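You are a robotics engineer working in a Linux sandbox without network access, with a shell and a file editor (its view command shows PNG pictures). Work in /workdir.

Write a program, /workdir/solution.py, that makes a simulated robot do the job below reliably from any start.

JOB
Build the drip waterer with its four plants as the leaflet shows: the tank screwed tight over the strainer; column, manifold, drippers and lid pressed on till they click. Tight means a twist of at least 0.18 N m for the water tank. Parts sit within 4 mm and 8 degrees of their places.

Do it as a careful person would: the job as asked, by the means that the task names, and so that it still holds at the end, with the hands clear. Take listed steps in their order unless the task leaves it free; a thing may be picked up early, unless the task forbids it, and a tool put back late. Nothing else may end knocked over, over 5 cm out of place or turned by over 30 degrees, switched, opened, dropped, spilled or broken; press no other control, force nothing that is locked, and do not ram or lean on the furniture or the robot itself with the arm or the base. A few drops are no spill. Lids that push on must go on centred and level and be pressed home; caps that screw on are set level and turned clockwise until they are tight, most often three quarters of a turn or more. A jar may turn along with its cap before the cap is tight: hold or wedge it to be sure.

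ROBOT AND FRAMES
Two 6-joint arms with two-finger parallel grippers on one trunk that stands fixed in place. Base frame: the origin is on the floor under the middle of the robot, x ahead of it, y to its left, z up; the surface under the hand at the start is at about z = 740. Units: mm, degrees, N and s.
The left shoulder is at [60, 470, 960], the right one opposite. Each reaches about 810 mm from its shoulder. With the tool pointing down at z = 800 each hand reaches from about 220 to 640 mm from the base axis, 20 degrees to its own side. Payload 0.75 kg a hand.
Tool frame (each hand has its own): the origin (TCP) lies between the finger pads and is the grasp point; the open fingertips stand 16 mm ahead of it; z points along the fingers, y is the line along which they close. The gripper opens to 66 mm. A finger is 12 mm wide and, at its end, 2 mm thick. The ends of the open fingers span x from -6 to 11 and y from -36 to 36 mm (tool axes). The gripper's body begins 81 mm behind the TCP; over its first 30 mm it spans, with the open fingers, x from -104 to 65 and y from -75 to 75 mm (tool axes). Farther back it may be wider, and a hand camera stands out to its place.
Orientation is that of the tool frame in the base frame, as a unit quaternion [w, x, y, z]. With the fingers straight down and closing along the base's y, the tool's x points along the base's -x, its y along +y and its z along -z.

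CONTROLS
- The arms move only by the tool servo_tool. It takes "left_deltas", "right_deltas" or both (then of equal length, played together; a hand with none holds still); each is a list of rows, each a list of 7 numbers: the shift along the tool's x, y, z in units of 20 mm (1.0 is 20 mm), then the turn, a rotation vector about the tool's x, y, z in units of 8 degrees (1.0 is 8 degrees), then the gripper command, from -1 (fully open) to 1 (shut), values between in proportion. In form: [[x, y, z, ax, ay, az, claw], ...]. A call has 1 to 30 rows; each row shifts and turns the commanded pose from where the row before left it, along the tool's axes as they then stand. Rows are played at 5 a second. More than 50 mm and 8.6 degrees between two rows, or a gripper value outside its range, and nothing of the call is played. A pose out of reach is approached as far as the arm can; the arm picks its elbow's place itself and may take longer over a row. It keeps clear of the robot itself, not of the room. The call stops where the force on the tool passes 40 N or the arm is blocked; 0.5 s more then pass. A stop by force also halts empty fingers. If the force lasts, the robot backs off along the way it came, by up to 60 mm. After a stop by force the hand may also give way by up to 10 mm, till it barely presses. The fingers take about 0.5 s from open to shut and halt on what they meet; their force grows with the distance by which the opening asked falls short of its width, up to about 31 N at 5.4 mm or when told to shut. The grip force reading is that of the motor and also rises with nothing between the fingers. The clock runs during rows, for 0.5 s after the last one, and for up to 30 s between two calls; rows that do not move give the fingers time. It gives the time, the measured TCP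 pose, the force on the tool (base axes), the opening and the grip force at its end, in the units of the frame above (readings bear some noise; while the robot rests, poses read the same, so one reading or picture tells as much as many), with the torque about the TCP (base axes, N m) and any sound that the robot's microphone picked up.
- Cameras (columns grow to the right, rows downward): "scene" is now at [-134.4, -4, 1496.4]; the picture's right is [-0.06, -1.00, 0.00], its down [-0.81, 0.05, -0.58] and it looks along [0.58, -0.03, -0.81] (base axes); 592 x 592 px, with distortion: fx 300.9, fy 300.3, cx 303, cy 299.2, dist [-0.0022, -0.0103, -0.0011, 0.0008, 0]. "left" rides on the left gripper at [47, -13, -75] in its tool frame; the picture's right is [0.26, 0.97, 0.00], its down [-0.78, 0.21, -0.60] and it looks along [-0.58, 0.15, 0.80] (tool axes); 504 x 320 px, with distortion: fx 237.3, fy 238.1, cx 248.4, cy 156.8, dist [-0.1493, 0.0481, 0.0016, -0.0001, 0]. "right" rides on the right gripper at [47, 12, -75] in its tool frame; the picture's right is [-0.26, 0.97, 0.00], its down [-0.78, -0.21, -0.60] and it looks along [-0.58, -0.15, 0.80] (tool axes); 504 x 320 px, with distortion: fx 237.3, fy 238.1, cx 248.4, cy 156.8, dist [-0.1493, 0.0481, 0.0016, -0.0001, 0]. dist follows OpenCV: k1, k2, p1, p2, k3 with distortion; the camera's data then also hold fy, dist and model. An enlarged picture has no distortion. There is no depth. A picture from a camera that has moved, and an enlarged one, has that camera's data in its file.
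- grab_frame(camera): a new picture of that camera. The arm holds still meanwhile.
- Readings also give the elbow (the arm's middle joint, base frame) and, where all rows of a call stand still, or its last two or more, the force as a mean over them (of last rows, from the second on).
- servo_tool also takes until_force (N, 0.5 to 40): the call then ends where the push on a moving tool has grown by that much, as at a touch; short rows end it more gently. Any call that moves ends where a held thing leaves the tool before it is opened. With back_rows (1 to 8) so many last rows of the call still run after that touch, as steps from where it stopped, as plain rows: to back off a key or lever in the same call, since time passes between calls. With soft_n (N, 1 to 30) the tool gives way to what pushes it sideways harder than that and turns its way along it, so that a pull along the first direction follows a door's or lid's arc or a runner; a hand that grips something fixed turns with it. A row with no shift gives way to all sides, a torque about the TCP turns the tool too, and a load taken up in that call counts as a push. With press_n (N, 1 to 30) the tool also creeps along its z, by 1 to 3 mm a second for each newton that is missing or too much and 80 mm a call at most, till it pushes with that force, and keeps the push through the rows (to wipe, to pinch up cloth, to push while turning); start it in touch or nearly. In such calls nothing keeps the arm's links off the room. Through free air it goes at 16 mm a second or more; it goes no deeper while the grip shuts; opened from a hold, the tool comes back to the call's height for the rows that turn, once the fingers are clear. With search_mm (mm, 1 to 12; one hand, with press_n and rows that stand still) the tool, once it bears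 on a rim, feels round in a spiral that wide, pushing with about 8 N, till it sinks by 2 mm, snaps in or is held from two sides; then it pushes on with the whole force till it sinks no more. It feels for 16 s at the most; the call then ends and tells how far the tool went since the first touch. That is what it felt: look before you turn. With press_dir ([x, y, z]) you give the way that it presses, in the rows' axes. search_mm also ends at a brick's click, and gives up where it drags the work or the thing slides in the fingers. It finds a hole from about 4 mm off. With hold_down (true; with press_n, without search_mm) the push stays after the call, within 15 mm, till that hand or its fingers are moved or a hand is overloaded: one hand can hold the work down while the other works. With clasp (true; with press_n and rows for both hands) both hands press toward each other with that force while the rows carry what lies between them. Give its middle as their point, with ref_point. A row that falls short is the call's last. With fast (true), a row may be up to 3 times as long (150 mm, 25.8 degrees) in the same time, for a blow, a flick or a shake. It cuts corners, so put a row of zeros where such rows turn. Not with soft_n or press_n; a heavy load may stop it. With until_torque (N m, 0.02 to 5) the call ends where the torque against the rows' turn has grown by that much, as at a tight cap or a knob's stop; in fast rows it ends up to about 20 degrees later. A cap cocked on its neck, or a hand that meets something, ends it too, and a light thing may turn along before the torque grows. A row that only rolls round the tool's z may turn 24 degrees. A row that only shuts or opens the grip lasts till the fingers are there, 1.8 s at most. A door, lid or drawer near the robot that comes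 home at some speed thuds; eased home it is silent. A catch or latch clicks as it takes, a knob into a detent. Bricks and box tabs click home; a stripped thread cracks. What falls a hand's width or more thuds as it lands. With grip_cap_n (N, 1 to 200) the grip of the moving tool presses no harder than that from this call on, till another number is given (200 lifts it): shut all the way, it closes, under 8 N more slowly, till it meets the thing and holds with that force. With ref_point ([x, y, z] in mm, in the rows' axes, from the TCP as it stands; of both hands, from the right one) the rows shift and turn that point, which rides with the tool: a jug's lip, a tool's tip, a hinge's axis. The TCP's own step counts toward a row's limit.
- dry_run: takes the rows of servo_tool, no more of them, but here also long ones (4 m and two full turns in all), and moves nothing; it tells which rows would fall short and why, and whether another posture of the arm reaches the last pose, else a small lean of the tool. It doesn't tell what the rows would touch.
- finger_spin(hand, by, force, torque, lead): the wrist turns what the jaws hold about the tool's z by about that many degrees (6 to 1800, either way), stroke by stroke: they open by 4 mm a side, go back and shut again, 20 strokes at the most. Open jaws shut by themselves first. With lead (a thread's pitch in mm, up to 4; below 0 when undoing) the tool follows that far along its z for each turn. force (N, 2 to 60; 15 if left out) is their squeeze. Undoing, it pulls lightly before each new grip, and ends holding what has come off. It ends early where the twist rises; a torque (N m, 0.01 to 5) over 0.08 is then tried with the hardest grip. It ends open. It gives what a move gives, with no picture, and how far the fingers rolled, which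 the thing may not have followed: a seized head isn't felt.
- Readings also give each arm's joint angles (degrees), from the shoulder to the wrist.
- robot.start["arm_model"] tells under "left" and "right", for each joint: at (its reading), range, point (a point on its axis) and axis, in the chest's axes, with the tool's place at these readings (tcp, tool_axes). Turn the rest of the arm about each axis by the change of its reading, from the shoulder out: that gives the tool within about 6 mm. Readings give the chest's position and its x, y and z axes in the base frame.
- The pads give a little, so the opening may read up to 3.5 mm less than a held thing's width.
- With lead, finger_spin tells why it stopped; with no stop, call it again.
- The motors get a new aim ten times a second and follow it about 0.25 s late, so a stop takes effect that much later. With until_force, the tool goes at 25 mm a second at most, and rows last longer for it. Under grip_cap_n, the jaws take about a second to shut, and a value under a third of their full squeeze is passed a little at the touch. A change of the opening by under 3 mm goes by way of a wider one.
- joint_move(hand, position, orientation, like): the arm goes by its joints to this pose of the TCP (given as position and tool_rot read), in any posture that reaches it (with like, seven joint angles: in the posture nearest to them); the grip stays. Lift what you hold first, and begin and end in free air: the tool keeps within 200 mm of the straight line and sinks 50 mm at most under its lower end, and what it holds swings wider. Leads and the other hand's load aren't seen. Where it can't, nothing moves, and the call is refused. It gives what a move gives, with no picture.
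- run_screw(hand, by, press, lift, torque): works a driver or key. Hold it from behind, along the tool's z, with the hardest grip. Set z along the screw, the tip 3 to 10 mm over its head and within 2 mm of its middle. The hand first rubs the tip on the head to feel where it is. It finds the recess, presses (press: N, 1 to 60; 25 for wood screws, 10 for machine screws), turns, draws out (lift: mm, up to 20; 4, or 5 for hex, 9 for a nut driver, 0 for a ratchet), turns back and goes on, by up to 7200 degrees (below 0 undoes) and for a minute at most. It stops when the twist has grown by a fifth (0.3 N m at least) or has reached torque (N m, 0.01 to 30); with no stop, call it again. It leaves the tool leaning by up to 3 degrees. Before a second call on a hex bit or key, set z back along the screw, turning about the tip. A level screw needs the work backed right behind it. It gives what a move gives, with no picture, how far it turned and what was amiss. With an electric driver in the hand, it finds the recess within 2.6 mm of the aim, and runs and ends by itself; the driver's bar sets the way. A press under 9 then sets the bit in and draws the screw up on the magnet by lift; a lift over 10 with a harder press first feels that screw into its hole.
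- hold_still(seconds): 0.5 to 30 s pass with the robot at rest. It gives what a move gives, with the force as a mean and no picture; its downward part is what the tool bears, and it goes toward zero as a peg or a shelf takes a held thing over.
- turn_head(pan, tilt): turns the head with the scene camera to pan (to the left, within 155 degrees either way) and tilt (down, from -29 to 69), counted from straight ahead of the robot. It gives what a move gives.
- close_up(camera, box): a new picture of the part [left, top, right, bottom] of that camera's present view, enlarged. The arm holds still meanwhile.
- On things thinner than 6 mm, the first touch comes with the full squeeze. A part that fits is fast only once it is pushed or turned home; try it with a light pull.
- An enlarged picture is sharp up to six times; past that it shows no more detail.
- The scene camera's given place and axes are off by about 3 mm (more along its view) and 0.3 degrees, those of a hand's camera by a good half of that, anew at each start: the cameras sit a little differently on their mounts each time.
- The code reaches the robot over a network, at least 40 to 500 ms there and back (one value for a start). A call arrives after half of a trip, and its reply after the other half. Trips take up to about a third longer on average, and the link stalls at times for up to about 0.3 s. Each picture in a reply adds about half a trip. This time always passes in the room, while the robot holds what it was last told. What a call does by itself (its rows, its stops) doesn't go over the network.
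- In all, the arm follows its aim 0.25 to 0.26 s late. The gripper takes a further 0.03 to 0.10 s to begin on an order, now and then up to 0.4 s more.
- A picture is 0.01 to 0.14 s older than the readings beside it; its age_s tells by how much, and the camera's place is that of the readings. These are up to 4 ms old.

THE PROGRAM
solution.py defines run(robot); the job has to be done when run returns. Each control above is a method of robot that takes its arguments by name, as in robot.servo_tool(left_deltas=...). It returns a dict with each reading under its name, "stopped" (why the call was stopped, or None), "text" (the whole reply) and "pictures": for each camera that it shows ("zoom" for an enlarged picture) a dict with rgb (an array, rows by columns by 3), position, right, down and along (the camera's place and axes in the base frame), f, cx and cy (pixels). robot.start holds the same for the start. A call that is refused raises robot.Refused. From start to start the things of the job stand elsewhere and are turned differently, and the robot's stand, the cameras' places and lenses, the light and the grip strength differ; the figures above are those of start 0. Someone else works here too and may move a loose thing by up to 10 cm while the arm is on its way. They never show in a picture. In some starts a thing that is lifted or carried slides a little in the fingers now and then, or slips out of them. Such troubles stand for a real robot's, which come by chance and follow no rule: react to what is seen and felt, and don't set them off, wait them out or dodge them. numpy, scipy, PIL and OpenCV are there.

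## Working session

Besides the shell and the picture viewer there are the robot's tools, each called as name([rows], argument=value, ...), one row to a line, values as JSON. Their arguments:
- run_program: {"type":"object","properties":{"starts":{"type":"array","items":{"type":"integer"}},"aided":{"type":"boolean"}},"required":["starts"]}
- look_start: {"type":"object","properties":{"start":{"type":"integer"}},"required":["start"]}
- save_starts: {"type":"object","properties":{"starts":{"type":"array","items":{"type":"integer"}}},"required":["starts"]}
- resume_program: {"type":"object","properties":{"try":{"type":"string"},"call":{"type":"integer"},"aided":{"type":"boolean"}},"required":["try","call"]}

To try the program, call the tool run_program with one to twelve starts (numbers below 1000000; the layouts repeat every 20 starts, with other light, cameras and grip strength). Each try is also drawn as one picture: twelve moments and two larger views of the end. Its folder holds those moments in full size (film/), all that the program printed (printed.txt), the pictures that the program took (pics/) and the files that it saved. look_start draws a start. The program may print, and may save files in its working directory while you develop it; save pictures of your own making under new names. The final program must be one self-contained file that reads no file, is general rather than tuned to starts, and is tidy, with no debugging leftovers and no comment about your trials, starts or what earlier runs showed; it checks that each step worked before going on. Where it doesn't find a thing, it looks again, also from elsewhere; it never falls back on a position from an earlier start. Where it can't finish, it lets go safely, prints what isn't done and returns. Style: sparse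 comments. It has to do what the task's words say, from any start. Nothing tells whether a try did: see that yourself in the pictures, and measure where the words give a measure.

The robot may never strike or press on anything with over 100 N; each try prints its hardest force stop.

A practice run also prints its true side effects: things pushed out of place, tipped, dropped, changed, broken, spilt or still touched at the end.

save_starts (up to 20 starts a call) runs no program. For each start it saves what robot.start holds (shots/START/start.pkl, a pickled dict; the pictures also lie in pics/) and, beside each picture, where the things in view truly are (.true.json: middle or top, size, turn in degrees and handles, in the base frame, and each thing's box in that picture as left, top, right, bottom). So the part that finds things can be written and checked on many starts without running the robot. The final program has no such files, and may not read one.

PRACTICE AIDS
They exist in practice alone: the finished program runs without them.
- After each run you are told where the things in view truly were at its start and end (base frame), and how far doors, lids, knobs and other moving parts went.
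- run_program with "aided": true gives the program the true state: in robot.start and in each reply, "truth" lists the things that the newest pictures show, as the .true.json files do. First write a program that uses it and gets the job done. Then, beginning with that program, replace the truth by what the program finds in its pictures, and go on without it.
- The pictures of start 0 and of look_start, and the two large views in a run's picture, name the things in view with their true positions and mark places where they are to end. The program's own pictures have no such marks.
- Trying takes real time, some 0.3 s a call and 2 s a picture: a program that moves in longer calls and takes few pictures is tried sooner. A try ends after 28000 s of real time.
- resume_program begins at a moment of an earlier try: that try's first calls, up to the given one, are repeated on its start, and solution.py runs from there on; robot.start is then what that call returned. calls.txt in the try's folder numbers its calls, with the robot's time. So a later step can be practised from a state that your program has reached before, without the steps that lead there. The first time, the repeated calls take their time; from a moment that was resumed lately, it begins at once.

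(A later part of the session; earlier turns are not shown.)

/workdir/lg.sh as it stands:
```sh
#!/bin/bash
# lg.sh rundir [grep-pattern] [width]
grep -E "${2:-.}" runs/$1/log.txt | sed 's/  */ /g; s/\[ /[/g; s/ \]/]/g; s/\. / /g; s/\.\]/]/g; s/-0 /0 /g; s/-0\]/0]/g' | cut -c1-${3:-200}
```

```bash
cd /workdir && cat src/d_vision.py src/x_dev.py build.py m8.py
```

```text
# ------------------------------------------------------------------ vision

class Body:
    """A rigid thing whose pose is given in its parent's frame, or in the base frame."""

    def __init__(self, name, shape=None, local=None, parent=None):
        self.name, self.shape, self.parent = name, shape, parent
        self.local = np.eye(4) if local is None else local
        self.halo = -0.15

    @property
    def pose(self):
        return self.local if self.parent is None else self.parent.pose @ self.local

    @property
    def at(self):
        return self.pose[:3, 3].copy()

    def attach(self, parent):
        T = self.pose
        self.parent, self.local = parent, T if parent is None else inverse(parent.pose) @ T

    def rides_on(self, other):
        return self is other or (self.parent is not None and self.parent.rides_on(other))


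def ramp(x, zero, one):
    return np.clip((x - zero) / (one - zero), 0, 1)


def tint_maps(rgb):
    """How well each pixel fits each tint, from 0 to 1."""
    r, g, b = np.moveaxis(np.log(rgb + 6), 2, 0)
    u, v, light = r - g, b - g, rgb.max(2)
    neutral = ramp(abs(u), 0.38, 0.22) * ramp(v, -0.55, -0.3) * ramp(v, 0.45, 0.3)
    maps = {
        ANY: np.ones_like(u),
        GREEN: ramp(u, -0.05, -0.22) * ramp(v, 0.12, -0.02) * ramp(v - u, -0.45, -0.2),
        GREY: neutral * ramp(light, 30, 55),
        WHITE: ramp(abs(u), 0.45, 0.3) * ramp(v, -0.7, -0.45) * ramp(light, 45, 80),
        BLACK: ramp(light, 115, 80) * ramp(abs(u), 0.45, 0.28) * ramp(v, -0.65, -0.4),
        RED: ramp(u, 0.55, 0.8) * ramp(v, -0.7, -0.45),
        YELLOW: ramp(v, -0.75, -1.05) * ramp(u, -0.1, 0.05) * ramp(u, 0.55, 0.42) * ramp(light, 50, 80),
        BLUE: ramp(v - u, 0.25, 0.5) * ramp(v, -0.05, 0.1),
        WOOD: ramp(u - v, 0.15, 0.3) * ramp(u, 0.7, 0.55) * ramp(u, -0.05, 0.05),
        LEAF: ramp(u, -0.05, -0.2) * ramp(v - u, -0.2, -0.4),
    }
    return np.array([maps[k] for k in range(len(maps))], np.float32)


class View:
    """One undistorted picture of a camera."""

    BINS = 8

    def __init__(self, camera, picture):
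        self.camera, self.f = camera, picture["f"]
        self.centre = np.array([picture["cx"], picture["cy"]], float)
        raw = np.asarray(picture["rgb"], np.float32)
        self.rgb = cv2.GaussianBlur(raw, (0, 0), 0.8)
        self.size = np.array(raw.shape[1::-1])
        self.beside = np.array([cv2.dilate(t, np.ones((5, 5))) for t in tint_maps(self.rgb)])
        smooth = cv2.GaussianBlur(raw, (0, 0), 1.2)
        gx, gy = (cv2.Sobel(smooth, -1, i, 1 - i, scale=1 / 8) for i in (1, 0))
        xx, xy, yy = (gx * gx).mean(2), (gx * gy).mean(2), (gy * gy).mean(2)
        self.floor = 0.5 + 0.008 * smooth.mean(2) + np.sqrt(np.percentile(xx + yy, 25))
        oriented = []
        for a in np.arange(self.BINS) * np.pi / self.BINS:
            across = np.maximum(np.cos(a) ** 2 * xx + np.sin(2 * a) * xy + np.sin(a) ** 2 * yy, 0)
            slope = np.maximum(np.sqrt(across) - 1.5 * np.sqrt(np.maximum(xx + yy - across, 0)), 0)
            oriented.append(slope ** 2 / (slope ** 2 + self.floor ** 2))
        self.oriented = np.array(oriented, np.float32)
        self.blurred = {}

    def project(self, points):
        p = apply(inverse(self.camera.pose), points)
        return self.centre + self.f * p[..., :2] / np.maximum(p[..., 2:], 1e-3)

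    def on_level(self, pixel, z):
        T = self.camera.pose
        ray = T[:3, :3] @ np.r_[(pixel - self.centre) / self.f, 1]
        return T[:3, 3] + ray * (z - T[2, 3]) / ray[2]

    def coarse(self, level):
        """Edge and tint maps, each pixel standing for 2**level pixels."""
        if level not in self.blurred:
            k = 2 ** level

            def shrink(m):
                wide = cv2.dilate(m, np.ones((k | 1, k | 1)))
                return cv2.blur(wide, (2 * k + 1, 2 * k + 1))[::k, ::k]
            self.blurred[level] = [np.array([shrink(m) for m in maps]) for maps in (self.oriented, self.beside)]
        return self.blurred[level]

    def blank(self, part):
        """Takes a known part's colours out of the picture, so that no other is mistaken for it."""
        mask = np.zeros(self.size[::-1], np.uint8)
        for *_, vertices in part.shape.solids:
            points = apply(part.pose, vertices)
            if apply(inverse(self.camera.pose), points)[:, 2].min() > 20:
                cv2.fillConvexPoly(mask, cv2.convexHull(self.project(points).astype(np.int32)), 1)
        for tint in ({int(edge[0, 6]) for edge in part.shape.edges} | {GREY, WHITE}) - {ANY}:
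            self.beside[tint] *= 1 - cv2.dilate(mask, np.ones((7, 7)))
        self.blurred = {}

    def scan(self, shape, T, shifts):
        """How well the shape fits the picture at each shift of the pose T."""
        trace = Trace(self, [Body("", shape, T)], [])
        trace.take(trace.rows[::len(trace.rows) // 90 + 1])
        along = self.project(trace.points(0.1)) - self.project(trace.points())
        bins = np.rint(np.arctan2(along[:, 0], -along[:, 1]) * self.BINS / np.pi).astype(int) % self.BINS
        back = inverse(self.camera.pose)
        points, moves = apply(back, trace.points()), shifts @ back[:3, :3].T

        def rate(moves, some, level, plain):
            p = (points[some] + moves[:, None]).astype(np.float32)
            edges, tints = self.coarse(level)
            at = ((self.centre + self.f * p[..., :2] / p[..., 2:].clip(1)) / 2 ** level + 0.5).astype(np.int32)
            inside = ((at >= 0) & (at < edges.shape[:0:-1])).all(2)
            col, row = at[..., 0] * inside, at[..., 1] * inside
            match = plain + (1 - plain) * edges[bins[some], row, col]
            return (match * tints[trace.tints[some], row, col] * inside).mean(1)

        scores, tinted = np.zeros(len(shifts)), np.flatnonzero(trace.tints != ANY)
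        if len(tinted):
            likely = rate(moves, tinted[::len(tinted) // 10 + 1], 2, 1.0) > 0.4
            scores[likely] = rate(moves[likely], slice(None), 1, 0.15)
        return scores

    def nearest_edges(self, pixels, normals, tints, reach):
        """Offset along each normal to the likeliest edge, and how much to trust it."""
        steps = np.arange(-np.ceil(reach) - 1.5, np.ceil(reach) + 1.6, 0.5)
        line = pixels[:, None] + steps[None, :, None] * normals[:, None]
        sideways = (normals[:, ::-1] * [-1, 1])[:, None]
        rows = [cv2.remap(self.rgb, (line + k * sideways).astype(np.float32), None, cv2.INTER_LINEAR,
                          borderMode=cv2.BORDER_REPLICATE) for k in (-1.5, 0, 1.5)]
        profile = sum(rows) / 3
        slope = np.sqrt(((profile[:, 2:] - profile[:, :-2]) ** 2).mean(2))
        askew = np.sqrt(((rows[2] - rows[0])[:, 2:-2] ** 2).mean(2)) / 3
        before, here, after = slope[:, :-2], slope[:, 1:-1], slope[:, 2:]
        col, row = np.moveaxis(np.clip(np.rint(line[:, 2:-2]), 0, self.size - 1).astype(int), 2, 0)
        trust = (ramp(here / self.floor[row, col], 0.5, 1.6) * ramp(askew / (here + 1e-6), 0.7, 0.35)
                 * self.beside[tints[:, None], row, col] * ((here >= before) & (here > after)))
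        offset = steps[2:-2] + 0.25 * np.clip((after - before) / np.maximum(2 * here - before - after, 1e-6), -1, 1)
        best = np.argmax(trust * here ** 0.25 * np.exp(-(offset / reach) ** 2 * 2), axis=1)
        index = np.arange(len(best))
        return offset[index, best], trust[index, best]


class Trace:
    """The visible edge points of some bodies in one view."""

    def __init__(self, view, bodies, screens):
        self.view, self.bodies = view, bodies
        eye, rows = view.camera.at, []
        for k, body in enumerate(bodies):
            s = body.shape.samples(apply(inverse(body.pose), eye))
            a, b = (view.project(apply(body.pose, s[:, :3] + d * s[:, 3:6])) for d in (0, EDGE_STEP))
            keep = (np.arange(len(s)) * 0.618034) % 1 < np.linalg.norm(b - a, axis=1) / 4
            keep &= ((a > 4) & (a < view.size - 5)).all(1)
            rows.append(np.c_[s[keep], np.full(keep.sum(), k)])
        self.take(np.concatenate(rows))
        points, hidden = self.points(), np.zeros(len(self.rows), bool)
        for body in set(bodies) | set(screens):
            back = inverse(body.pose)
            hidden |= body.shape.hides(apply(back, eye), apply(back, points), body.halo)
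        self.take(self.rows[~hidden])

    def take(self, rows):
        self.rows, self.tints, self.owner = rows, rows[:, 6].astype(int), rows[:, 7].astype(int)

    def points(self, ahead=0.0):
        T = np.array([b.pose for b in self.bodies])[self.owner]
        return np.einsum("nij,nj->ni", T[:, :3, :3], self.rows[:, :3] + ahead * self.rows[:, 3:6]) + T[:, :3, 3]

    def linearise(self, free):
        """Pixels, edge normals, and the pixels' rates of change with the free bodies' twists."""
        view, points = self.view, self.points()
        pixels = view.project(points)
        normals = unit(view.project(self.points(0.1)) - pixels)[:, ::-1] * [-1, 1]
        axes = view.camera.pose[:3, :3]
        p = (points - view.camera.at) @ axes
        rate = view.f / p[:, 2, None, None] * (axes.T[:2] - (p[:, :2] / p[:, 2:])[:, :, None] * axes[:, 2])
        blocks = []
        for body in free:
            sign = np.array([b.rides_on(body) for b in self.bodies], float) - view.camera.rides_on(body)
            frame = np.eye(3) if body.parent is None else body.parent.pose[:3, :3]
            turn = np.cross((points - body.at)[:, None], rate)
            blocks.append(np.concatenate([rate @ frame, turn @ frame], 2) * sign[self.owner, None, None])
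        return pixels, normals, np.concatenate(blocks, 2)


class Fit:
    """Moves the free bodies, within their covariances, till their edges lie on the pictures' edges."""

    NOISE = 1.5

    def __init__(self, sights, free, screens=(), search=True):
        self.sights, self.free, self.screens = sights, list(free), screens
        self.origin = [b.local.copy() for b in self.free]
        roots = []
        for k, body in enumerate(self.free):
            w, v = np.linalg.eigh(free[body])
            block = np.zeros((6 * len(free), 6))
            block[6 * k:6 * k + 6] = v * np.sqrt(np.maximum(w, 0))
            roots.append(block[:, w > 1e-12])
        self.root = np.concatenate(roots, 1)
        self.x = np.zeros(self.root.shape[1])
        starts = [self.x] + (self.search() if search else [])
        ends = [(self.refine(x), self.x) for x in starts]
        self.score = self.refine(max(ends, key=lambda e: e[0])[1], (2, 1.5))

    def place(self, x):
        self.x = x
        for body, T, twist in zip(self.free, self.origin, (self.root @ x).reshape(-1, 6)):
            body.local = nudged(T, twist)

    def undo(self):
        self.place(0 * self.x)

    def traces(self):
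        found = [Trace(view, bodies, self.screens) for view, bodies in self.sights]
        return [t for t in found if len(t.rows)]

    def search(self, count=500, rounds=7, runs=2):
        """Cross-entropy search on ever finer edge maps."""
        rng, tables, found = np.random.default_rng(0), [], []
        for t in self.traces():
            share = np.minimum(1, 110 / np.bincount(t.owner).clip(1))
            t.take(t.rows[rng.random(len(t.rows)) < share[t.owner]])
            pixels, normals, rate = t.linearise(self.free)
            bins = np.rint(np.arctan2(normals[:, 1], normals[:, 0]) * View.BINS / np.pi).astype(int) % View.BINS
            tables.append((t, pixels.astype(np.float32), bins, (rate @ self.root).astype(np.float32)))
        for _ in range(runs if tables else 0):
            mean, cov = self.x, np.eye(len(self.x)) * 1.3
            for _ in range(rounds):
                xs = mean + rng.standard_normal((count, len(mean))) @ np.linalg.cholesky(cov).T
                score = -0.25 * (xs ** 2).sum(1)
                for t, pixels, bins, rate in tables:
                    moves = (rate.reshape(-1, len(mean)) @ xs.T.astype(np.float32)).reshape(-1, 2, count)
                    level = int(np.clip(np.log2(moves.std(2).mean() / 1.5 + 1e-6), 0, 3))
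                    edges, tints = t.view.coarse(level)
                    at = ((pixels[:, :, None] + moves) / 2 ** level + 0.5).astype(np.int32)
                    col, row = at[:, 0].clip(0, edges.shape[2] - 1), at[:, 1].clip(0, edges.shape[1] - 1)
                    score += (edges[bins[:, None], row, col] * tints[t.tints[:, None], row, col]).sum(0)
                elite = xs[np.argsort(-score)[:count // 12]]
                mean, cov = elite.mean(0), 0.85 * np.atleast_2d(np.cov(elite.T)) + 0.15 * cov
            found.append(mean)
        return found

    def refine(self, x, reaches=(5, 4, 3, 2.5, 2, 1.5)):
        self.place(x)
        traces = self.traces()
        for reach in reaches:
            self.information = np.zeros((len(self.root),) * 2)
            pull, self.tally = np.zeros(len(self.root)), []
            for t in traces:
                pixels, normals, rate = t.linearise(self.free)
                offset, trust = t.view.nearest_edges(pixels, normals, t.tints, reach)
                weight = trust * np.maximum(1 - (offset / (reach + 0.5)) ** 2, 0) ** 2
                J = np.einsum("ni,nij->nj", normals, rate) / self.NOISE
                self.information += J.T @ (J * weight[:, None])
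                pull += J.T @ (weight * offset) / self.NOISE
                self.tally.append((t, weight))
            stiffness = self.root.T @ self.information @ self.root + np.eye(len(x))
            self.place(self.x + np.linalg.solve(stiffness, self.root.T @ pull - self.x))
        self.posterior = self.root @ np.linalg.solve(stiffness, self.root.T)
        return sum((w - 0.25).sum() for _, w in self.tally) - 0.5 * self.x @ self.x

    def support(self, body=None, view=None):
        """The share of the expected edge points that were found, and how many were expected."""
        weights = [np.zeros(0)]
        for t, weight in self.tally:
            if view in (None, t.view):
                weights += [weight[t.owner == k] for k, b in enumerate(t.bodies) if body in (None, b)]
        weights = np.concatenate(weights)
        return weights.sum() / max(len(weights), 1), len(weights)

    def misses(self, body):
        """Whether the views should show the body, and do not."""
        share, count = self.support(body)
        return count > 20 and share < 0.32

    def covariance(self, body):
        k = 6 * self.free.index(body)
        return self.posterior[k:k + 6, k:k + 6]


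def camera_pose(picture):
    axes = np.array([picture["right"], picture["down"], picture["along"]], float).T
    return pose(picture["position"], Rotation.from_matrix(axes).as_matrix())


import pickle, time, traceback, sys
np.set_printoptions(suppress=True, linewidth=200, precision=2)
OUT = open('log.txt', 'w'); T0 = time.time(); FITS = []; NCALL = [0]; NFIT = [0]; KEEP = True; CALLS = []; TW = []
def log(*a):
    print(f'[{NCALL[0]}]', *a, file=OUT, flush=True)
def tw(t): return f'{t[:3].round(1)}{(t[3:]/DEG).round(1)}'
def overlay(fit):
    ims = []
    for t, w in fit.tally:
        k = 1.5 if t.view.size[1] < 400 else 480 / t.view.size[1]
        im = cv2.resize((255 * (t.view.rgb / 255) ** .7).astype('uint8'), None, fx=k, fy=k, interpolation=cv2.INTER_CUBIC)
        for p, ww in zip(t.view.project(t.points()), w):
            cv2.circle(im, tuple(int(c) for c in np.rint(((p + .5) * k - .5) * 16)), 12, (0, 255, 0) if ww > .4 else (255, 0, 255), -1, cv2.LINE_AA, 4)
        if t.view.size[1] < 400: im = im[::-1, ::-1]
        ims.append(np.pad(im[:480], ((0, 480 - len(im[:480])), (0, 0), (0, 0))))
    return np.concatenate(ims, 1)[:, :, ::-1]
_vinit = View.__init__
def vinit(self, camera, picture):
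    _vinit(self, camera, picture); self.picture = picture
View.__init__ = vinit
def family(bs):
    out = []
    for b in bs:
        while b and b not in out: out.append(b); b = b.parent
    return out
_fit = World.fit
def fit(self, views, free, *a, **k):
    t = time.process_time(); NFIT[0] += 1; caller = sys._getframe(1).f_code.co_name
    if caller == 'confirm':
        f = _fit(self, views, free, *a, **k); log('  confirm', f.free[0].name, '%.2f/%d' % f.support(), tw(f.root @ f.x)); NFIT[0] -= 1; return f
    if KEEP: pickle.dump(dict(views=[(v.camera.name, {**v.picture, 'rgb': cv2.imencode('.png', v.picture['rgb'])[1]}) for v in views], bodies=[(id(b), b.name, b.local, id(b.parent), free.get(b)) for b in family(self.things + list(free) + [v.camera for v in views] + [arm.hand for arm in self.arms])], gaps=[arm.gap for arm in self.arms]), open(f'fit{NFIT[0]:03d}.pkl', 'wb'))
    f = _fit(self, views, free, *a, **k)
    d = (f.root @ f.x).reshape(-1, 6)
    log(f'FIT{NFIT[0]} {time.process_time()-t:.1f}s', ' '.join(f'{v.camera.name}:{f.support(view=v)[0]:.2f}' for v in views), '|', ' '.join(f'{b.name}{tw(x)}' + ('' if 'hand' in b.name or b.shape is None else '(' + ','.join('%.2f/%d' % f.support(b, v) for v in views) + ')') for b, x in list(zip(f.free, d))[-4:]))
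    if f.tally: cv2.imwrite(f'fit{NFIT[0]:03d}.jpg', overlay(f), [cv2.IMWRITE_JPEG_QUALITY, 88])
    return f
World.fit = fit
class Spy:
    def __init__(s, robot): s._r = robot; s.start = robot.start; s.Refused = robot.Refused; s.truth = None; s.time = 0; s.drop = None
    def __getattr__(s, n):
        def f(**k):
            faked = False
            if s.drop and s.drop[0] in k:
                rows, at = k[s.drop[0]], s.drop[1]; s.drop[1] -= len(rows)
                if at < len(rows):
                    at = min(at, 24); k[s.drop[0]] = rows[:at] + [r[:6] + [-1.0] for r in (rows + [[0.0] * 7] * 2)[at:at + 2]] + [[0.0] * 6 + [-1.0]] + [[0.0] * 6 + [1.0]] * 3; faked = True; s.drop = None
            try: r = getattr(s._r, n)(**k)
            except s.Refused as e: log('REFUSED', n, e); raise
            if faked: r = dict(r, stopped='dropped on purpose')
            NCALL[0] += 1
            if n == 'joint_move': log('  jump', r['time'], (np.array(r[k['hand'] + '_joint angles']) - k['like']).round(2), np.round(k['like']))
            if r.get('truth'): s.truth = r['truth']
            odd = [l for l in r['text'].split('\n') if l and not l.startswith(('time', 'left_', 'right_', 'chest', 'head pan', 'right joints', 'left joints', 'truth'))]
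            if n not in ('close_up', 'grab_frame') and (odd or r['stopped']): log('!!', n, r.get('time'), odd)
            s.last = r; s.time = r.get('time', s.time)
            return r
        return f
_follow = Arm.follow
def follow(self, path, *a, **k):
    q0 = self.q
    try: return _follow(self, path, *a, **k)
    finally:
        CALLS.append((self.side, q0, path[-1], self.q, self.trim.copy()))
        log('  mv', self.side[0], len(path), self.hand.at.round(1), 'err', tw(twist_to(self.true_pose(path[-1]), self.hand.pose)), 'q', (self.q / DEG).round(0), 'F', self.force.round(0), 'gap', self.gap)
Arm.follow = follow
_press = Arm.press
def press(self, path, point, force, *a, **k):
    r = _press(self, path, point, force, *a, **k); q = path[-1]
    log('  press', round(force, 1), 'z', apply(self.hand.pose, point)[2].round(1), 'err', (apply(self.hand.pose, point) - apply(self.true_pose(q), point)).round(1), (twist_to(self.true_pose(q), self.hand.pose)[3:] / DEG).round(1), 'F', self.force.round(0), self.torque[2], 'gap', self.gap)
    TW.append(self.torque[2])
    return r
Arm.press = press
def show(job, p):
    o = []
    for T in (p.part.pose @ p.grip.taking, p.seat.pose @ p.grip.pose):
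        try: q = (p.arm.solve(T) / DEG).round()
        except Trouble: q = None
        o.append(f'{T[:3,3].round()} head {np.arctan2(T[1,2],T[0,2])/DEG:.0f} lean {np.arccos(np.clip(-T[2,2],-1,1))/DEG:.0f} q {q} cost {job.strain(p.arm,T,p.grip.opening,job.obstacles(p.part)):.1f}')
    return f'{p.part.name} {p.arm.side} w{p.grip.width} c{p.cost:.1f} ' + ' -> '.join(o)
def wrap(cls, name, before=None, after=None):
    f = getattr(cls, name)
    def g(self, *a, **k):
        if before: before(self, *a, **k)
        t = time.process_time(); r = f(self, *a, **k)
        if after: after(self, r, time.process_time() - t, *a, **k)
        return r
    setattr(cls, name, g)
def desc(p): return f'{p.name} mid {apply(p.pose, UP * p.kind.top / 2).round(1)} tilt {tilt_of(p.pose):.0f} dir {np.arctan2(p.pose[1,2],p.pose[0,2])/DEG:.0f}'
wrap(Job, 'make_plan', after=lambda s, p, t, *a: log('PLAN', show(s, p), f'{t:.1f}s wall {time.time()-T0:.0f}'))
wrap(Job, 'set_aside', before=lambda s, p: log('ASIDE', show(s, p)))
wrap(Job, 'examine', after=lambda s, r, t, part, spot, v: log('EXAMINE', r, v.camera.name, spot.round(), desc(part), f'{t:.1f}s'))
wrap(Job, 'seek', after=lambda s, r, t, part, v: log('SEEK', 'LOST' if part.lost else 'found', desc(part), f'{t:.1f}s', [(x['name'].split()[-1], x['centre']) for x in s.robot.truth or [] if part.name in x['name'].replace('potted', 'pot')]))
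wrap(Job, 'feel_round', after=lambda s, r, t, arm, path, free: log('FEEL', r, np.array(TW[-8:])))
for _n in ('align', 'lower', 'inspect', 'grasp'):
    wrap(Job, _n, after=lambda s, r, t, plan, *a, n=_n, **k: log(n.upper(), plan.part.name, tw(plan.offset), 'inhand', tw(twist_to(inverse(plan.grip.pose), plan.part.local)) if plan.arm.held else '', 'crown', tw(twist_to(np.eye(4), s.crown.local)), 't', s.robot.time))
def state(job):
    def rel(p):
        m = next((b for b in [job.crown, job.base] + [a.hand for a in job.arms] if p.rides_on(b)), None)
        return (None, p.pose) if m is None else (m.name, inverse(m.pose) @ p.pose)
    return dict(head=job.head.local, base=job.base.local, crown=job.crown.local, boards=[b.local for b in job.boards], heard=job.heard,
                parts=[(p.name, *rel(p), p.lost, p.astray, p.home, p.grip and vars(p.grip)) for p in job.parts],
                arms=[{k: getattr(a, k) for k in ('zero', 'points', 'axes', 'tool', 'shoulder', 'wrist', 'errors', 'doubt', 'command', 'trim', 'trim_doubt', 'opening')} | {'cam': a.camera.local} for a in job.arms], lenses=job.lenses)
def checkpoint(job, name):
    job.call('hold_still', seconds=.5)
    pickle.dump(state(job) | dict(name=name), open(f'state_{NCALL[0]}.pkl', 'wb')); log('CHECKPOINT', name)
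def restore(job, s):
    job.head.local, job.base.local, job.lenses, job.crown.local = s['head'], s['base'], s['lenses'], s.get('crown', np.eye(4))
    job.boards = [Body('board', sh, T) for (sh, _), T in zip(BOARDS, s['boards'])]
    for a, d in zip(job.arms, s['arms']):
        a.camera.local = d['cam']; a.__dict__.update(d); a.read(job.robot.start)
    for row in s['parts']:
        if len(row) == 4: row = (row[0], 'crown' if row[2] == 'base' and row[0] not in ('pot', 'column') else row[2], row[1], False, False, row[3] is not None, None)
        name, parent, T, *flags, grip = row
        p = Part([k for k in KINDS if k.name == name][0], T); p.lost, p.astray, p.home = flags; job.parts.append(p)
        p.parent = {None: None, 'base': job.base, 'crown': job.crown, **{a.hand.name: a.hand for a in job.arms}}[parent]
        for a in job.arms:
            if p.parent is a.hand: a.held = p; p.grip = Grip(**grip) if grip else Grip(inverse(T), p.kind.pinch, p.kind.width, 0)
DROPS = {}; RNG = [None]; RESUMED = [None]
def arm_drop(job, arm):
    p = arm.held
    if not getattr(p, 'dropped', False) and RNG[0].random() < DROPS.get(p.name, 0):
        job.robot.drop = [arm.side + '_deltas', int(RNG[0].integers(*DROPS.get('rows', (8, 42))))]; log('WILLDROP', p.name, job.robot.drop)
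    p.dropped = True
wrap(Job, 'lift', before=arm_drop)
def no_drop(job, *a): job.robot.drop = None
wrap(Job, 'lower', before=no_drop); wrap(Job, 'release', before=no_drop)
wrap(Job, 'fill', before=lambda s, kind, place: checkpoint(s, kind.name))
wrap(Job, 'regroup', before=lambda s, *a, **k: checkpoint(s, 'trouble'))
_install = Job.install
def install(self, part, seat):
    if RESUMED[0]:
        self.heard = RESUMED[0].get('heard', ''); RESUMED[0] = None; raise Trouble('resumed')
    return _install(self, part, seat)
Job.install = install
import builtins
def print(*a, **k):
    if 'file' not in k: builtins.print(f'[{NCALL[0]}] TROUBLE', *a, file=OUT, flush=True)
    if 'file' in k or not DROPS or 'Stopped' in str(a): builtins.print(*a, **k)
_places = Job.places
Job.places = lambda s, kind: [pl for pl in _places(s, kind) if not any(p.home and p.kind is kind and norm((p.at - apply(s.base.pose, [*pl, 0]))[:2]) < 10 for p in s.parts)]
def main(job):
    try: job.build()
    except Trouble as e: print('Stopped', e)
def run(robot):
    spy = Spy(robot); RNG[0] = np.random.default_rng(int(abs(np.sum(robot.start['left_joint angles']) + np.sum(robot.start['right_force'])) * 100) + DROPS.get('seed', 0))
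    try:
        if STATE:
            import base64
            s, st = pickle.loads(base64.b64decode(STATE)); spy.start = st; job = Job(spy); spy.start = robot.start; restore(job, s); NCALL[0] = s['n']
            job.prepare = lambda: None
            if s.get('name') == 'trouble' or any(a.held for a in job.arms): RESUMED[0] = s
        else: job = Job(spy)
        main(job)
    except BaseException:
        log(traceback.format_exc()); builtins.print(traceback.format_exc()[-150:])
    log(f'END wall {time.time()-T0:.0f} cpu {time.process_time():.0f} t {spy.time}'); pickle.dump(CALLS, open('calls.pkl', 'wb'))
"""build.py main.py [run_dir call]  -> solution.py (dev);  build.py final"""
import sys,glob,pickle,base64,re
src=''.join(open(f).read() for f in sorted(glob.glob('/workdir/src/[a-w]_*.py')))
if sys.argv[1]!='final':
    st='None'
    if len(sys.argv)>2:
        s=pickle.load(open(f'runs/{sys.argv[2]}/state_{sys.argv[3]}.pkl','rb')); s['n']=int(sys.argv[3])
        start=pickle.load(open('shots/0/start.pkl','rb'))
        for p in start['pictures'].values(): p['rgb']=p['rgb'][:2,:2]
        st=repr(base64.b64encode(pickle.dumps((s,start))).decode())
    src+=f'\nSTATE={st}\n'+open('src/x_dev.py').read()+open(sys.argv[1]).read()
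open('solution.py','w').write(src); compile(src,'s','exec')
DROPS.update(column=.15, manifold=.15, pot=.3, dripper=.45, strainer=.6, tank=.6, lid=.6, rows=(18, 40))
def main(job):
    job.prepare()
    for kind in KINDS:
        for place in job.places(kind):
            try: job.fill(kind, place)
            except Trouble as e:
                print('Stopped', e)
                if kind not in (POT, DRIPPER, STRAINER): return
                for p in job.parts:
                    if p.kind is kind and (p.astray or p.lost): p.home = True
                job.parts = [p for p in job.parts if not p.lost]
    for a in job.arms: job.park(a)
```

```bash
cd /workdir; for n in 11 13 14 15 16 17; do echo "== $n"; ./lg.sh 023_start$n 'FEEL|pop|END' 160; done
```

```text
== 11
[652] FEEL False [0.26 0.18 0.14 0.08 0.19 0.26 0.29 0.33]
[666] FEEL False [0.25 0.23 0.12 0 0.16 0.28 0.3 0.3]
[681] FEEL False [0.28 0.21 0.11 0.02 0.2 0.25 0.27 0.32]
[695] FEEL False [0.21 0.2 0.12 0 0.18 0.24 0.3 0.35]
[709] FEEL True [0.35 0.24 0.2 0.09 0.08 0.28 0.47 0.6]
[899] END wall 2255 cpu 238 t 1974.9
== 13
[769] FEEL False [0.25 0.22 0.12 0.02 0.1 0.2 0.24 0.29]
[783] FEEL False [0.24 0.22 0.11 0.02 0.07 0.2 0.23 0.27]
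[799] FEEL False [0.22 0.22 0.12 0.03 0.15 0.06 0.28 0.29]
[813] FEEL False [0.28 0.2 0.12 0.02 0.12 0.18 0.2 0.28]
[830] FEEL False [0.22 0.2 0.13 0.03 0.11 0.19 0.31 0.46]
[839] FEEL True [0.13 0.03 0.11 0.19 0.31 0.46 0.51 0.7]
[918] END wall 2303 cpu 342 t 1910.0
== 14
[756] FEEL False [0.28 0.2 0.1 0.01 0.13 0.21 0.26 0.31]
[772] FEEL False [0.28 0.22 0.11 0 0.13 0.23 0.26 0.31]
[786] FEEL False [0.28 0.21 0.14 -0.01 0.11 0.23 0.27 0.3]
[800] FEEL False [0.25 0.24 0.13 -0.03 0.18 0.2 0.26 0.3]
[816] FEEL False [0.27 0.21 0.15 0 0.12 0.23 0.31 0.46]
[828] FEEL True [0.15 0 0.12 0.23 0.31 0.46 0.51 0.53]
[902] END wall 2047 cpu 244 t 1643.5
== 15
[1060] FEEL False [0.44 0.28 0.2 0.07 0.07 0.15 0.2 0.23]
[1074] FEEL False [0.31 0.31 0.21 0.13 0.07 0.18 0.2 0.25]
[1089] FEEL False [0.32 0.25 0.21 0.11 0.1 0.16 0.2 0.23]
[1104] FEEL False [0.3 0.28 0.23 -0.01 0.08 0.11 0.2 0.26]
[1122] FEEL False [0.31 0.32 0.29 0.11 0.12 0.14 0.18 0.22]
[1136] FEEL False [0.33 0.31 0.21 0.08 0.13 0.36 0.45 0.52]
[1146] !! servo_tool 2660.4 ['heard: pop', 'stops so far: 4, the hardest at 40 N']
[1146] FEEL True [0.31 0.21 0.08 0.13 0.36 0.45 0.52 0.9]
[1214] END wall 3172 cpu 599 t 2788.5
== 16
[1193] FEEL False [0.31 0.23 0.21 0.02 0.11 0.2 0.26 0.05]
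[1207] FEEL False [0.31 0.21 0.2 0.04 0.13 0.2 0.22 0.29]
[1221] FEEL False [0.29 0.24 0.13 0.03 0.1 0.19 0.22 0.27]
[1235] FEEL False [0.3 0.21 0.17 0.03 0.15 0.16 0.22 0.26]
[1249] FEEL True [0.34 0.26 0.16 0.02 0.19 0.41 0.5 0.73]
[1425] END wall 3762 cpu 816 t 3705.8
== 17
[685] FEEL False [0.26 0.21 0.1 0 0.14 0.2 0.24 0.26]
[700] FEEL False [0.13 0.26 0.16 -0.04 0.12 0.21 0.23 0.23]
[714] FEEL False [0.25 0.23 0.11 0.05 0.1 0.18 0.26 0.25]
[728] FEEL False [0.26 0.26 0.13 0.04 0.1 0.19 0.24 0.27]
[742] FEEL True [0.22 0.24 0.16 0.02 0.2 0.32 0.44 0.59]
[817] END wall 1861 cpu 276 t 1517.9
```

```bash
cd /workdir && ./lg.sh 023_start17 'ASIDE|SEEK|TROUBLE|WILLDROP|!!|END' 170; cat runs/023_start17/printed.txt | tail -20; ls runs/023_start17 | grep -v -E 'fit|state'
```

```text
[64] !! servo_tool 117.4 ['heard: snap']
[81] WILLDROP pot ['left_deltas', 23]
[83] !! servo_tool 154.2 ['heard: thud']
[84] TROUBLE pot: the left arm was stopped: dropped on purpose
[94] SEEK found pot mid [446 354.4 771.2] tilt 81 dir 127 30.6s [('plant', [449.0, 353.0, 771.0]), ('plant', [476.0, 267.0, 783.0]), ('plant', [574.0, 350.0, 783.0]), ('p
[142] WILLDROP pot ['left_deltas', 21]
[144] !! servo_tool 299.2 ['heard: thud']
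[145] TROUBLE pot: the left arm was stopped: dropped on purpose
[155] SEEK found pot mid [479.6 257.1 783.3] tilt 1 dir -154 36.0s [('plant', [525.0, -85.0, 786.0]), ('plant', [482.0, 256.0, 783.0]), ('plant', [574.0, 350.0, 783.0]), 
[244] WILLDROP pot ['left_deltas', 35]
[246] !! servo_tool 514.6 ['heard: thud']
[247] TROUBLE pot: the left arm was stopped: dropped on purpose
[257] SEEK found pot mid [433.8 110.2 762.8] tilt 80 dir -150 28.0s [('plant', [525.0, -85.0, 786.0]), ('plant', [595.0, -14.0, 786.0]), ('plant', [454.0, -16.0, 786.0]),
[305] WILLDROP manifold ['right_deltas', 21]
[307] !! servo_tool 659.4 ['heard: thud']
[308] TROUBLE manifold: the right arm was stopped: dropped on purpose
[318] SEEK found manifold mid [573.2 -392.8 767.4] tilt 0 dir 50 14.8s [('manifold', [575.0, -394.0, 768.0])]
[347] !! servo_tool 743.6 ['heard: snap']
[380] !! servo_tool 796.1 ['heard: snap']
[417] !! servo_tool 855.1 ['heard: snap']
[450] !! servo_tool 911.1 ['heard: snap']
[488] !! servo_tool 974.5 ['heard: snap']
[762] WILLDROP lid ['right_deltas', 18]
[764] !! servo_tool 1423.5 []
[765] TROUBLE lid: the right arm was stopped: dropped on purpose
[775] SEEK found lid mid [521.2 -253.6 762.3] tilt 0 dir 168 3.4s [('lid', [523.0, -255.0, 763.0])]
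[809] !! servo_tool 1500.7 ['heard: snap']
[817] END wall 1861 cpu 276 t 1517.9
calls.pkl
calls.txt
film
film.png
log.txt
pics
printed.txt
solution.py
```

```bash
cd /workdir && awk -F'[][]' '$2>=1122 && $2<=1156' runs/023_start15/log.txt | sed 's/  */ /g; s/\[ /[/g; s/ \]/]/g; s/\. / /g; s/\.\]/]/g' | cut -c1-230
```

```text
[1122] !! servo_tool 2627.4 ['stops so far: 4, the hardest at 40 N']
[1122] press 0 z 913.6 err [0.1 0.4 -0.1] [-0.2 -0.2 0.4] F [-12 -18 0] 0.22 gap 51.3
[1122] FEEL False [0.31 0.32 0.29 0.11 0.12 0.14 0.18 0.22]
[1123] !! servo_tool 2628.4 ['stops so far: 4, the hardest at 40 N']
[1124] !! servo_tool 2629.9 ['stops so far: 4, the hardest at 40 N']
[1126] FIT758 0.5s right:0.65 left:0.70 | base[-0 0 0][0 0 0](0.00/2,0.81/98) crown[0 -0 0][0 0 0] left hand[0 0 0][-0 0 0] right hand[-0.1 0.1 0.4][0 0 -0.1]
[1126] INSPECT tank [0.1 -0.2 0.9][-0 0.1 0] inhand crown [-0.2 0.1 0][0 0 -0.8] t 2629.9
[1127] !! servo_tool 2634.8 ['stops so far: 4, the hardest at 40 N']
[1127] mv r 15 [503.5 0.1 918.1] err [-0.3 -0.3 1.2][-0 -0.2 -0] q [36 40 67 49 43 -64] F [-9 -6 -2] gap 66.0
[1128] !! servo_tool 2636.4 ['stops so far: 4, the hardest at 40 N']
[1129] !! servo_tool 2637.6 ['stops so far: 4, the hardest at 40 N']
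[1129] press 0 z 914.7 err [0.4 0.1 0.1] [0.1 -0.1 0.3] F [17 10 -4] 0.33 gap 51.3
[1130] !! servo_tool 2638.8 ['stops so far: 4, the hardest at 40 N']
[1130] press 0 z 914.5 err [0.4 0 -0.1] [-0.2 -0 0.4] F [14 9 -2] 0.31 gap 51.3
[1131] !! servo_tool 2640.0 ['stops so far: 4, the hardest at 40 N']
[1131] press 0 z 915.0 err [0.6 -0.2 0.3] [0 -0.1 0.1] F [17 11 -3] 0.21 gap 51.3
[1132] !! servo_tool 2641.1 ['stops so far: 4, the hardest at 40 N']
[1132] press 0 z 915.2 err [0.6 -0.2 0.6] [-0.1 -0.1 0.1] F [16 13 -5] 0.08 gap 51.3
[1133] !! servo_tool 2642.3 ['stops so far: 4, the hardest at 40 N']
[1133] press 0 z 914.7 err [0.4 0.1 0] [-0.2 -0 0.3] F [-12 -15 0] 0.13 gap 51.3
[1134] !! servo_tool 2643.6 ['stops so far: 4, the hardest at 40 N']
[1134] press 0 z 914.9 err [0 -0.1 0.2] [-0.2 -0.2 0.3] F [-11 -15 0] 0.36 gap 51.3
[1135] !! servo_tool 2644.8 ['stops so far: 4, the hardest at 40 N']
[1135] press 0 z 914.7 err [0 -0.2 -0] [-0.1 -0.3 0.6] F [-11 -16 1] 0.45 gap 51.3
[1136] !! servo_tool 2645.9 ['stops so far: 4, the hardest at 40 N']
[1136] press 0 z 914.2 err [0.2 -0 -0.5] [-0.2 -0.2 0.6] F [-12 -18 1] 0.52 gap 51.3
[1136] FEEL False [0.33 0.31 0.21 0.08 0.13 0.36 0.45 0.52]
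[1137] !! servo_tool 2646.9 ['stops so far: 4, the hardest at 40 N']
[1138] !! servo_tool 2648.4 ['stops so far: 4, the hardest at 40 N']
[1140] FIT759 0.7s right:0.63 left:0.71 | base[-0.1 -0 0][0 0 0](0.00/1,0.83/98) crown[0 -0 0][0 0 -0] left hand[-0 -0 -0][-0 0 0] right hand[0 0 0][-0 -0 -0]
[1140] INSPECT tank [0.3 -0.2 0.3][0 0.1 -0] inhand crown [-0.2 0.1 0][0 0 -0.8] t 2648.4
[1141] !! servo_tool 2653.5 ['stops so far: 4, the hardest at 40 N']
[1141] mv r 14 [504.6 0 918.4] err [0.9 -0.4 2][0 -0.1 -0.1] q [36 41 66 49 43 -64] F [-12 -7 -2] gap 66.0
[1142] !! servo_tool 2654.9 ['stops so far: 4, the hardest at 40 N']
[1142] mv r 1 [504 -0.5 914.5] err [0.2 -0.8 -2][-0.1 0.1 -0.2] q [36 41 66 49 43 -64] F [-11 -8 -1] gap 66.0
[1143] !! servo_tool 2656.2 ['stops so far: 4, the hardest at 40 N']
[1143] mv r 1 [504.3 -0.1 916.3] err [0.6 -0.4 0.2][0 0 -0.1] q [36 41 66 49 43 -64] F [-4 -2 -4] gap 66.0
[1144] !! servo_tool 2657.6 ['stops so far: 4, the hardest at 40 N']
[1144] mv r 1 [504 0.5 916.6] err [0.2 0.2 0.3][0.1 -0.1 0] q [36 41 66 49 43 -64] F [4 3 -2] gap 66.0
[1145] !! servo_tool 2659.2 ['stops so far: 4, the hardest at 40 N']
[1146] !! servo_tool 2660.4 ['heard: pop', 'stops so far: 4, the hardest at 40 N']
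[1146] press 0 z 913.2 err [-0.6 0.6 -0.2] [-0.2 -1.2 1.5] F [18 12 -0] 0.9 gap 51.5
[1146] FEEL True [0.31 0.21 0.08 0.13 0.36 0.45 0.52 0.9]
[1147] !! servo_tool 2661.4 ['stops so far: 4, the hardest at 40 N']
[1148] !! servo_tool 2663.0 ['stops so far: 4, the hardest at 40 N']
[1150] FIT760 0.7s right:0.64 left:0.74 | base[0.3 -0.2 0][0 0 0.2](0.00/0,0.81/101) crown[-0 0.1 0][0 0 1.7] left hand[0.1 0 0.1][-0 0 0] right hand[0 -0.2 0.3][0.1 -0.1 0.1]
[1150] INSPECT tank [-0.1 -0 0.4][-0 0.2 0] inhand crown [-0.2 0.2 0][0 0 0.9] t 2663.0
[1151] !! servo_tool 2667.0 ['stops so far: 4, the hardest at 40 N']
[1151] mv r 9 [502.7 1.7 973] err [0.4 -0.4 1.8][0.2 -0.1 0] q [37 35 66 40 43 -51] F [-7 -5 -5] gap 66.0
[1154] FIT761 1.4s right:0.64 left:0.74 scene:0.65 | base[0.1 0.4 0][0 0 -0.1](0.00/0,0.79/101,0.71/825) crown[-0.5 -0 0][0 0 0] left hand[-0.3 0.3 -0.3][0 -0.1 -0] right hand[-0.1 0.3 -0.2][-0 -0.1 -0]
[1154] INSPECT tank [0.2 -0.1 0.4][-0 -0.1 -0] inhand crown [-0.7 0.2 0][0 0 0.9] t 2667.0
[1155] !! hold_still 2669.9 ['stops so far: 4, the hardest at 40 N']
[1155] CHECKPOINT lid
[1155] PLAN lid right w17 c0.6 [511 -249 782] head 70 lean 50 q [8 39 106 93 42 -133] cost 0.4 -> [500 -2 967] head 40 lean 50 q [45 30 78 -5 23 16] cost 0.1 3.1s wall 3060
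[1156] !! servo_tool 2678.5 ['stops so far: 4, the hardest at 40 N']
[1156] mv r 21 [498.3 -288.7 822.6] err [2.2 -0.4 -0.7][-0 -0 -0.1] q [2 31 111 86 46 -129] F [7 -0 -1] gap 30.9
```

```bash
cd /workdir && ./lg.sh 023_start15 'ASIDE|SEEK|TROUBLE|WILLDROP|END|Stopp|stopped' 190 | grep -v 'stops so far' | sed 's/\[(.*//' 
```

```text
[144] WILLDROP pot ['left_deltas', 25]
[147] TROUBLE pot: the left arm was stopped: dropped on purpose
[159] SEEK found pot mid [731.5 99.9 768] tilt 123 dir -48 35.8s 
[162] TROUBLE pot: no hand can take the pot to its place
[170] SEEK found pot mid [456.1 -17.3 752.7] tilt 148 dir -10 34.1s 
[173] TROUBLE pot: no hand can take the pot to its place
[189] SEEK found pot mid [522.9 57.7 754.1] tilt 4 dir -42 44.0s 
[207] TROUBLE pot: the left arm was stopped: stopped in row 12 (left hand): the force on the tool passed its limit at 40 N (the readings are from after the stop); the commanded pose is now t
[216] TROUBLE pot: the left arm was stopped: stopped in row 12 (left hand): the force on the tool passed its limit at 40 N (the readings are from after the stop); the commanded pose is now t
[225] TROUBLE pot: the left arm was stopped: stopped in row 13 (left hand): the force on the tool passed its limit at 40 N (the readings are from after the stop); the commanded pose is now t
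[226] ASIDE pot left w46 c0.3 [506 68 774] head -91 lean 42 q [32 52 73 52 43 -88] cost inf -> [347 61 786] head -15 lean 45 q [70 35 108 -83 33 125] cost 0.3
[229] TROUBLE pot: the left arm was stopped: stopped in row 4 (left hand): the force on the tool passed its limit at 40 N (the readings are from after the stop); the commanded pose is now th
[229] ASIDE pot left w46 c0.3 [499 72 776] head -95 lean 40 q [32 52 72 49 46 -83] cost inf -> [347 61 786] head -15 lean 45 q [70 35 108 -83 33 125] cost 0.3
[231] TROUBLE Stopped the left arm was stopped: stopped in row 4 (left hand): the held thing left the tool; the commanded pose is now the measured one
[239] TROUBLE pot: the pot is not between the fingers
[245] TROUBLE pot: the pot was not found
[250] TROUBLE pot: the pot was not found
[251] ASIDE pot left w46 c0.2 [588 273 794] head -50 lean 60 q [10 42 104 114 37 -143] cost 0.3 -> [347 -58 786] head -30 lean 45 q [72 46 84 -69 27 98] cost 0.2
[267] SEEK found pot mid [552.6 293.8 783.7] tilt 0 dir -162 29.5s 
[283] WILLDROP pot ['left_deltas', 30]
[286] TROUBLE pot: the left arm was stopped: dropped on purpose
[296] SEEK found pot mid [596.9 265.5 783.4] tilt 0 dir 113 27.9s 
[375] WILLDROP dripper ['right_deltas', 24]
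[378] TROUBLE dripper: the right arm was stopped: dropped on purpose
[388] SEEK found dripper mid [449.3 -338.8 758.6] tilt 93 dir 24 6.4s 
[433] WILLDROP dripper ['right_deltas', 20]
[436] TROUBLE dripper: the right arm was stopped: dropped on purpose
[446] SEEK found dripper mid [413.1 -332.2 772.9] tilt 4 dir -79 5.5s 
[538] WILLDROP dripper ['right_deltas', 22]
[541] TROUBLE dripper: the right arm was stopped: dropped on purpose
[588] SEEK LOST dripper mid [631.4 -400.5 768.3] tilt 149 dir -176 33.0s 
[591] TROUBLE dripper: the dripper was not found
[636] SEEK LOST dripper mid [634.2 -401 767.8] tilt 135 dir -180 31.9s 
[639] TROUBLE dripper: the dripper was not found
[686] SEEK LOST dripper mid [619.3 -261 741.1] tilt 105 dir -96 34.4s 
[689] TROUBLE dripper: the dripper was not found
[736] SEEK LOST dripper mid [638.4 -399.7 766.1] tilt 163 dir -173 35.5s 
[739] TROUBLE dripper: the dripper was not found
[785] SEEK LOST dripper mid [618.1 -259.3 739.2] tilt 120 dir -93 35.9s 
[788] TROUBLE dripper: the dripper was not found
[833] SEEK LOST dripper mid [615.2 -268 743.9] tilt 122 dir 120 34.2s 
[836] TROUBLE dripper: the dripper was not found
[838] TROUBLE Stopped the dripper could not be fitted
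[889] WILLDROP tank ['right_deltas', 27]
[892] TROUBLE tank: the right arm was stopped: dropped on purpose
[902] SEEK found tank mid [500.7 -147.6 767.4] tilt 90 dir -179 8.8s 
[1163] WILLDROP lid ['right_deltas', 25]
[1166] TROUBLE lid: the right arm was stopped: dropped on purpose
[1176] SEEK found lid mid [512.8 -243.8 762.2] tilt 0 dir -174 4.3s 
[1214] END wall 3172 cpu 599 t 2788.5
```

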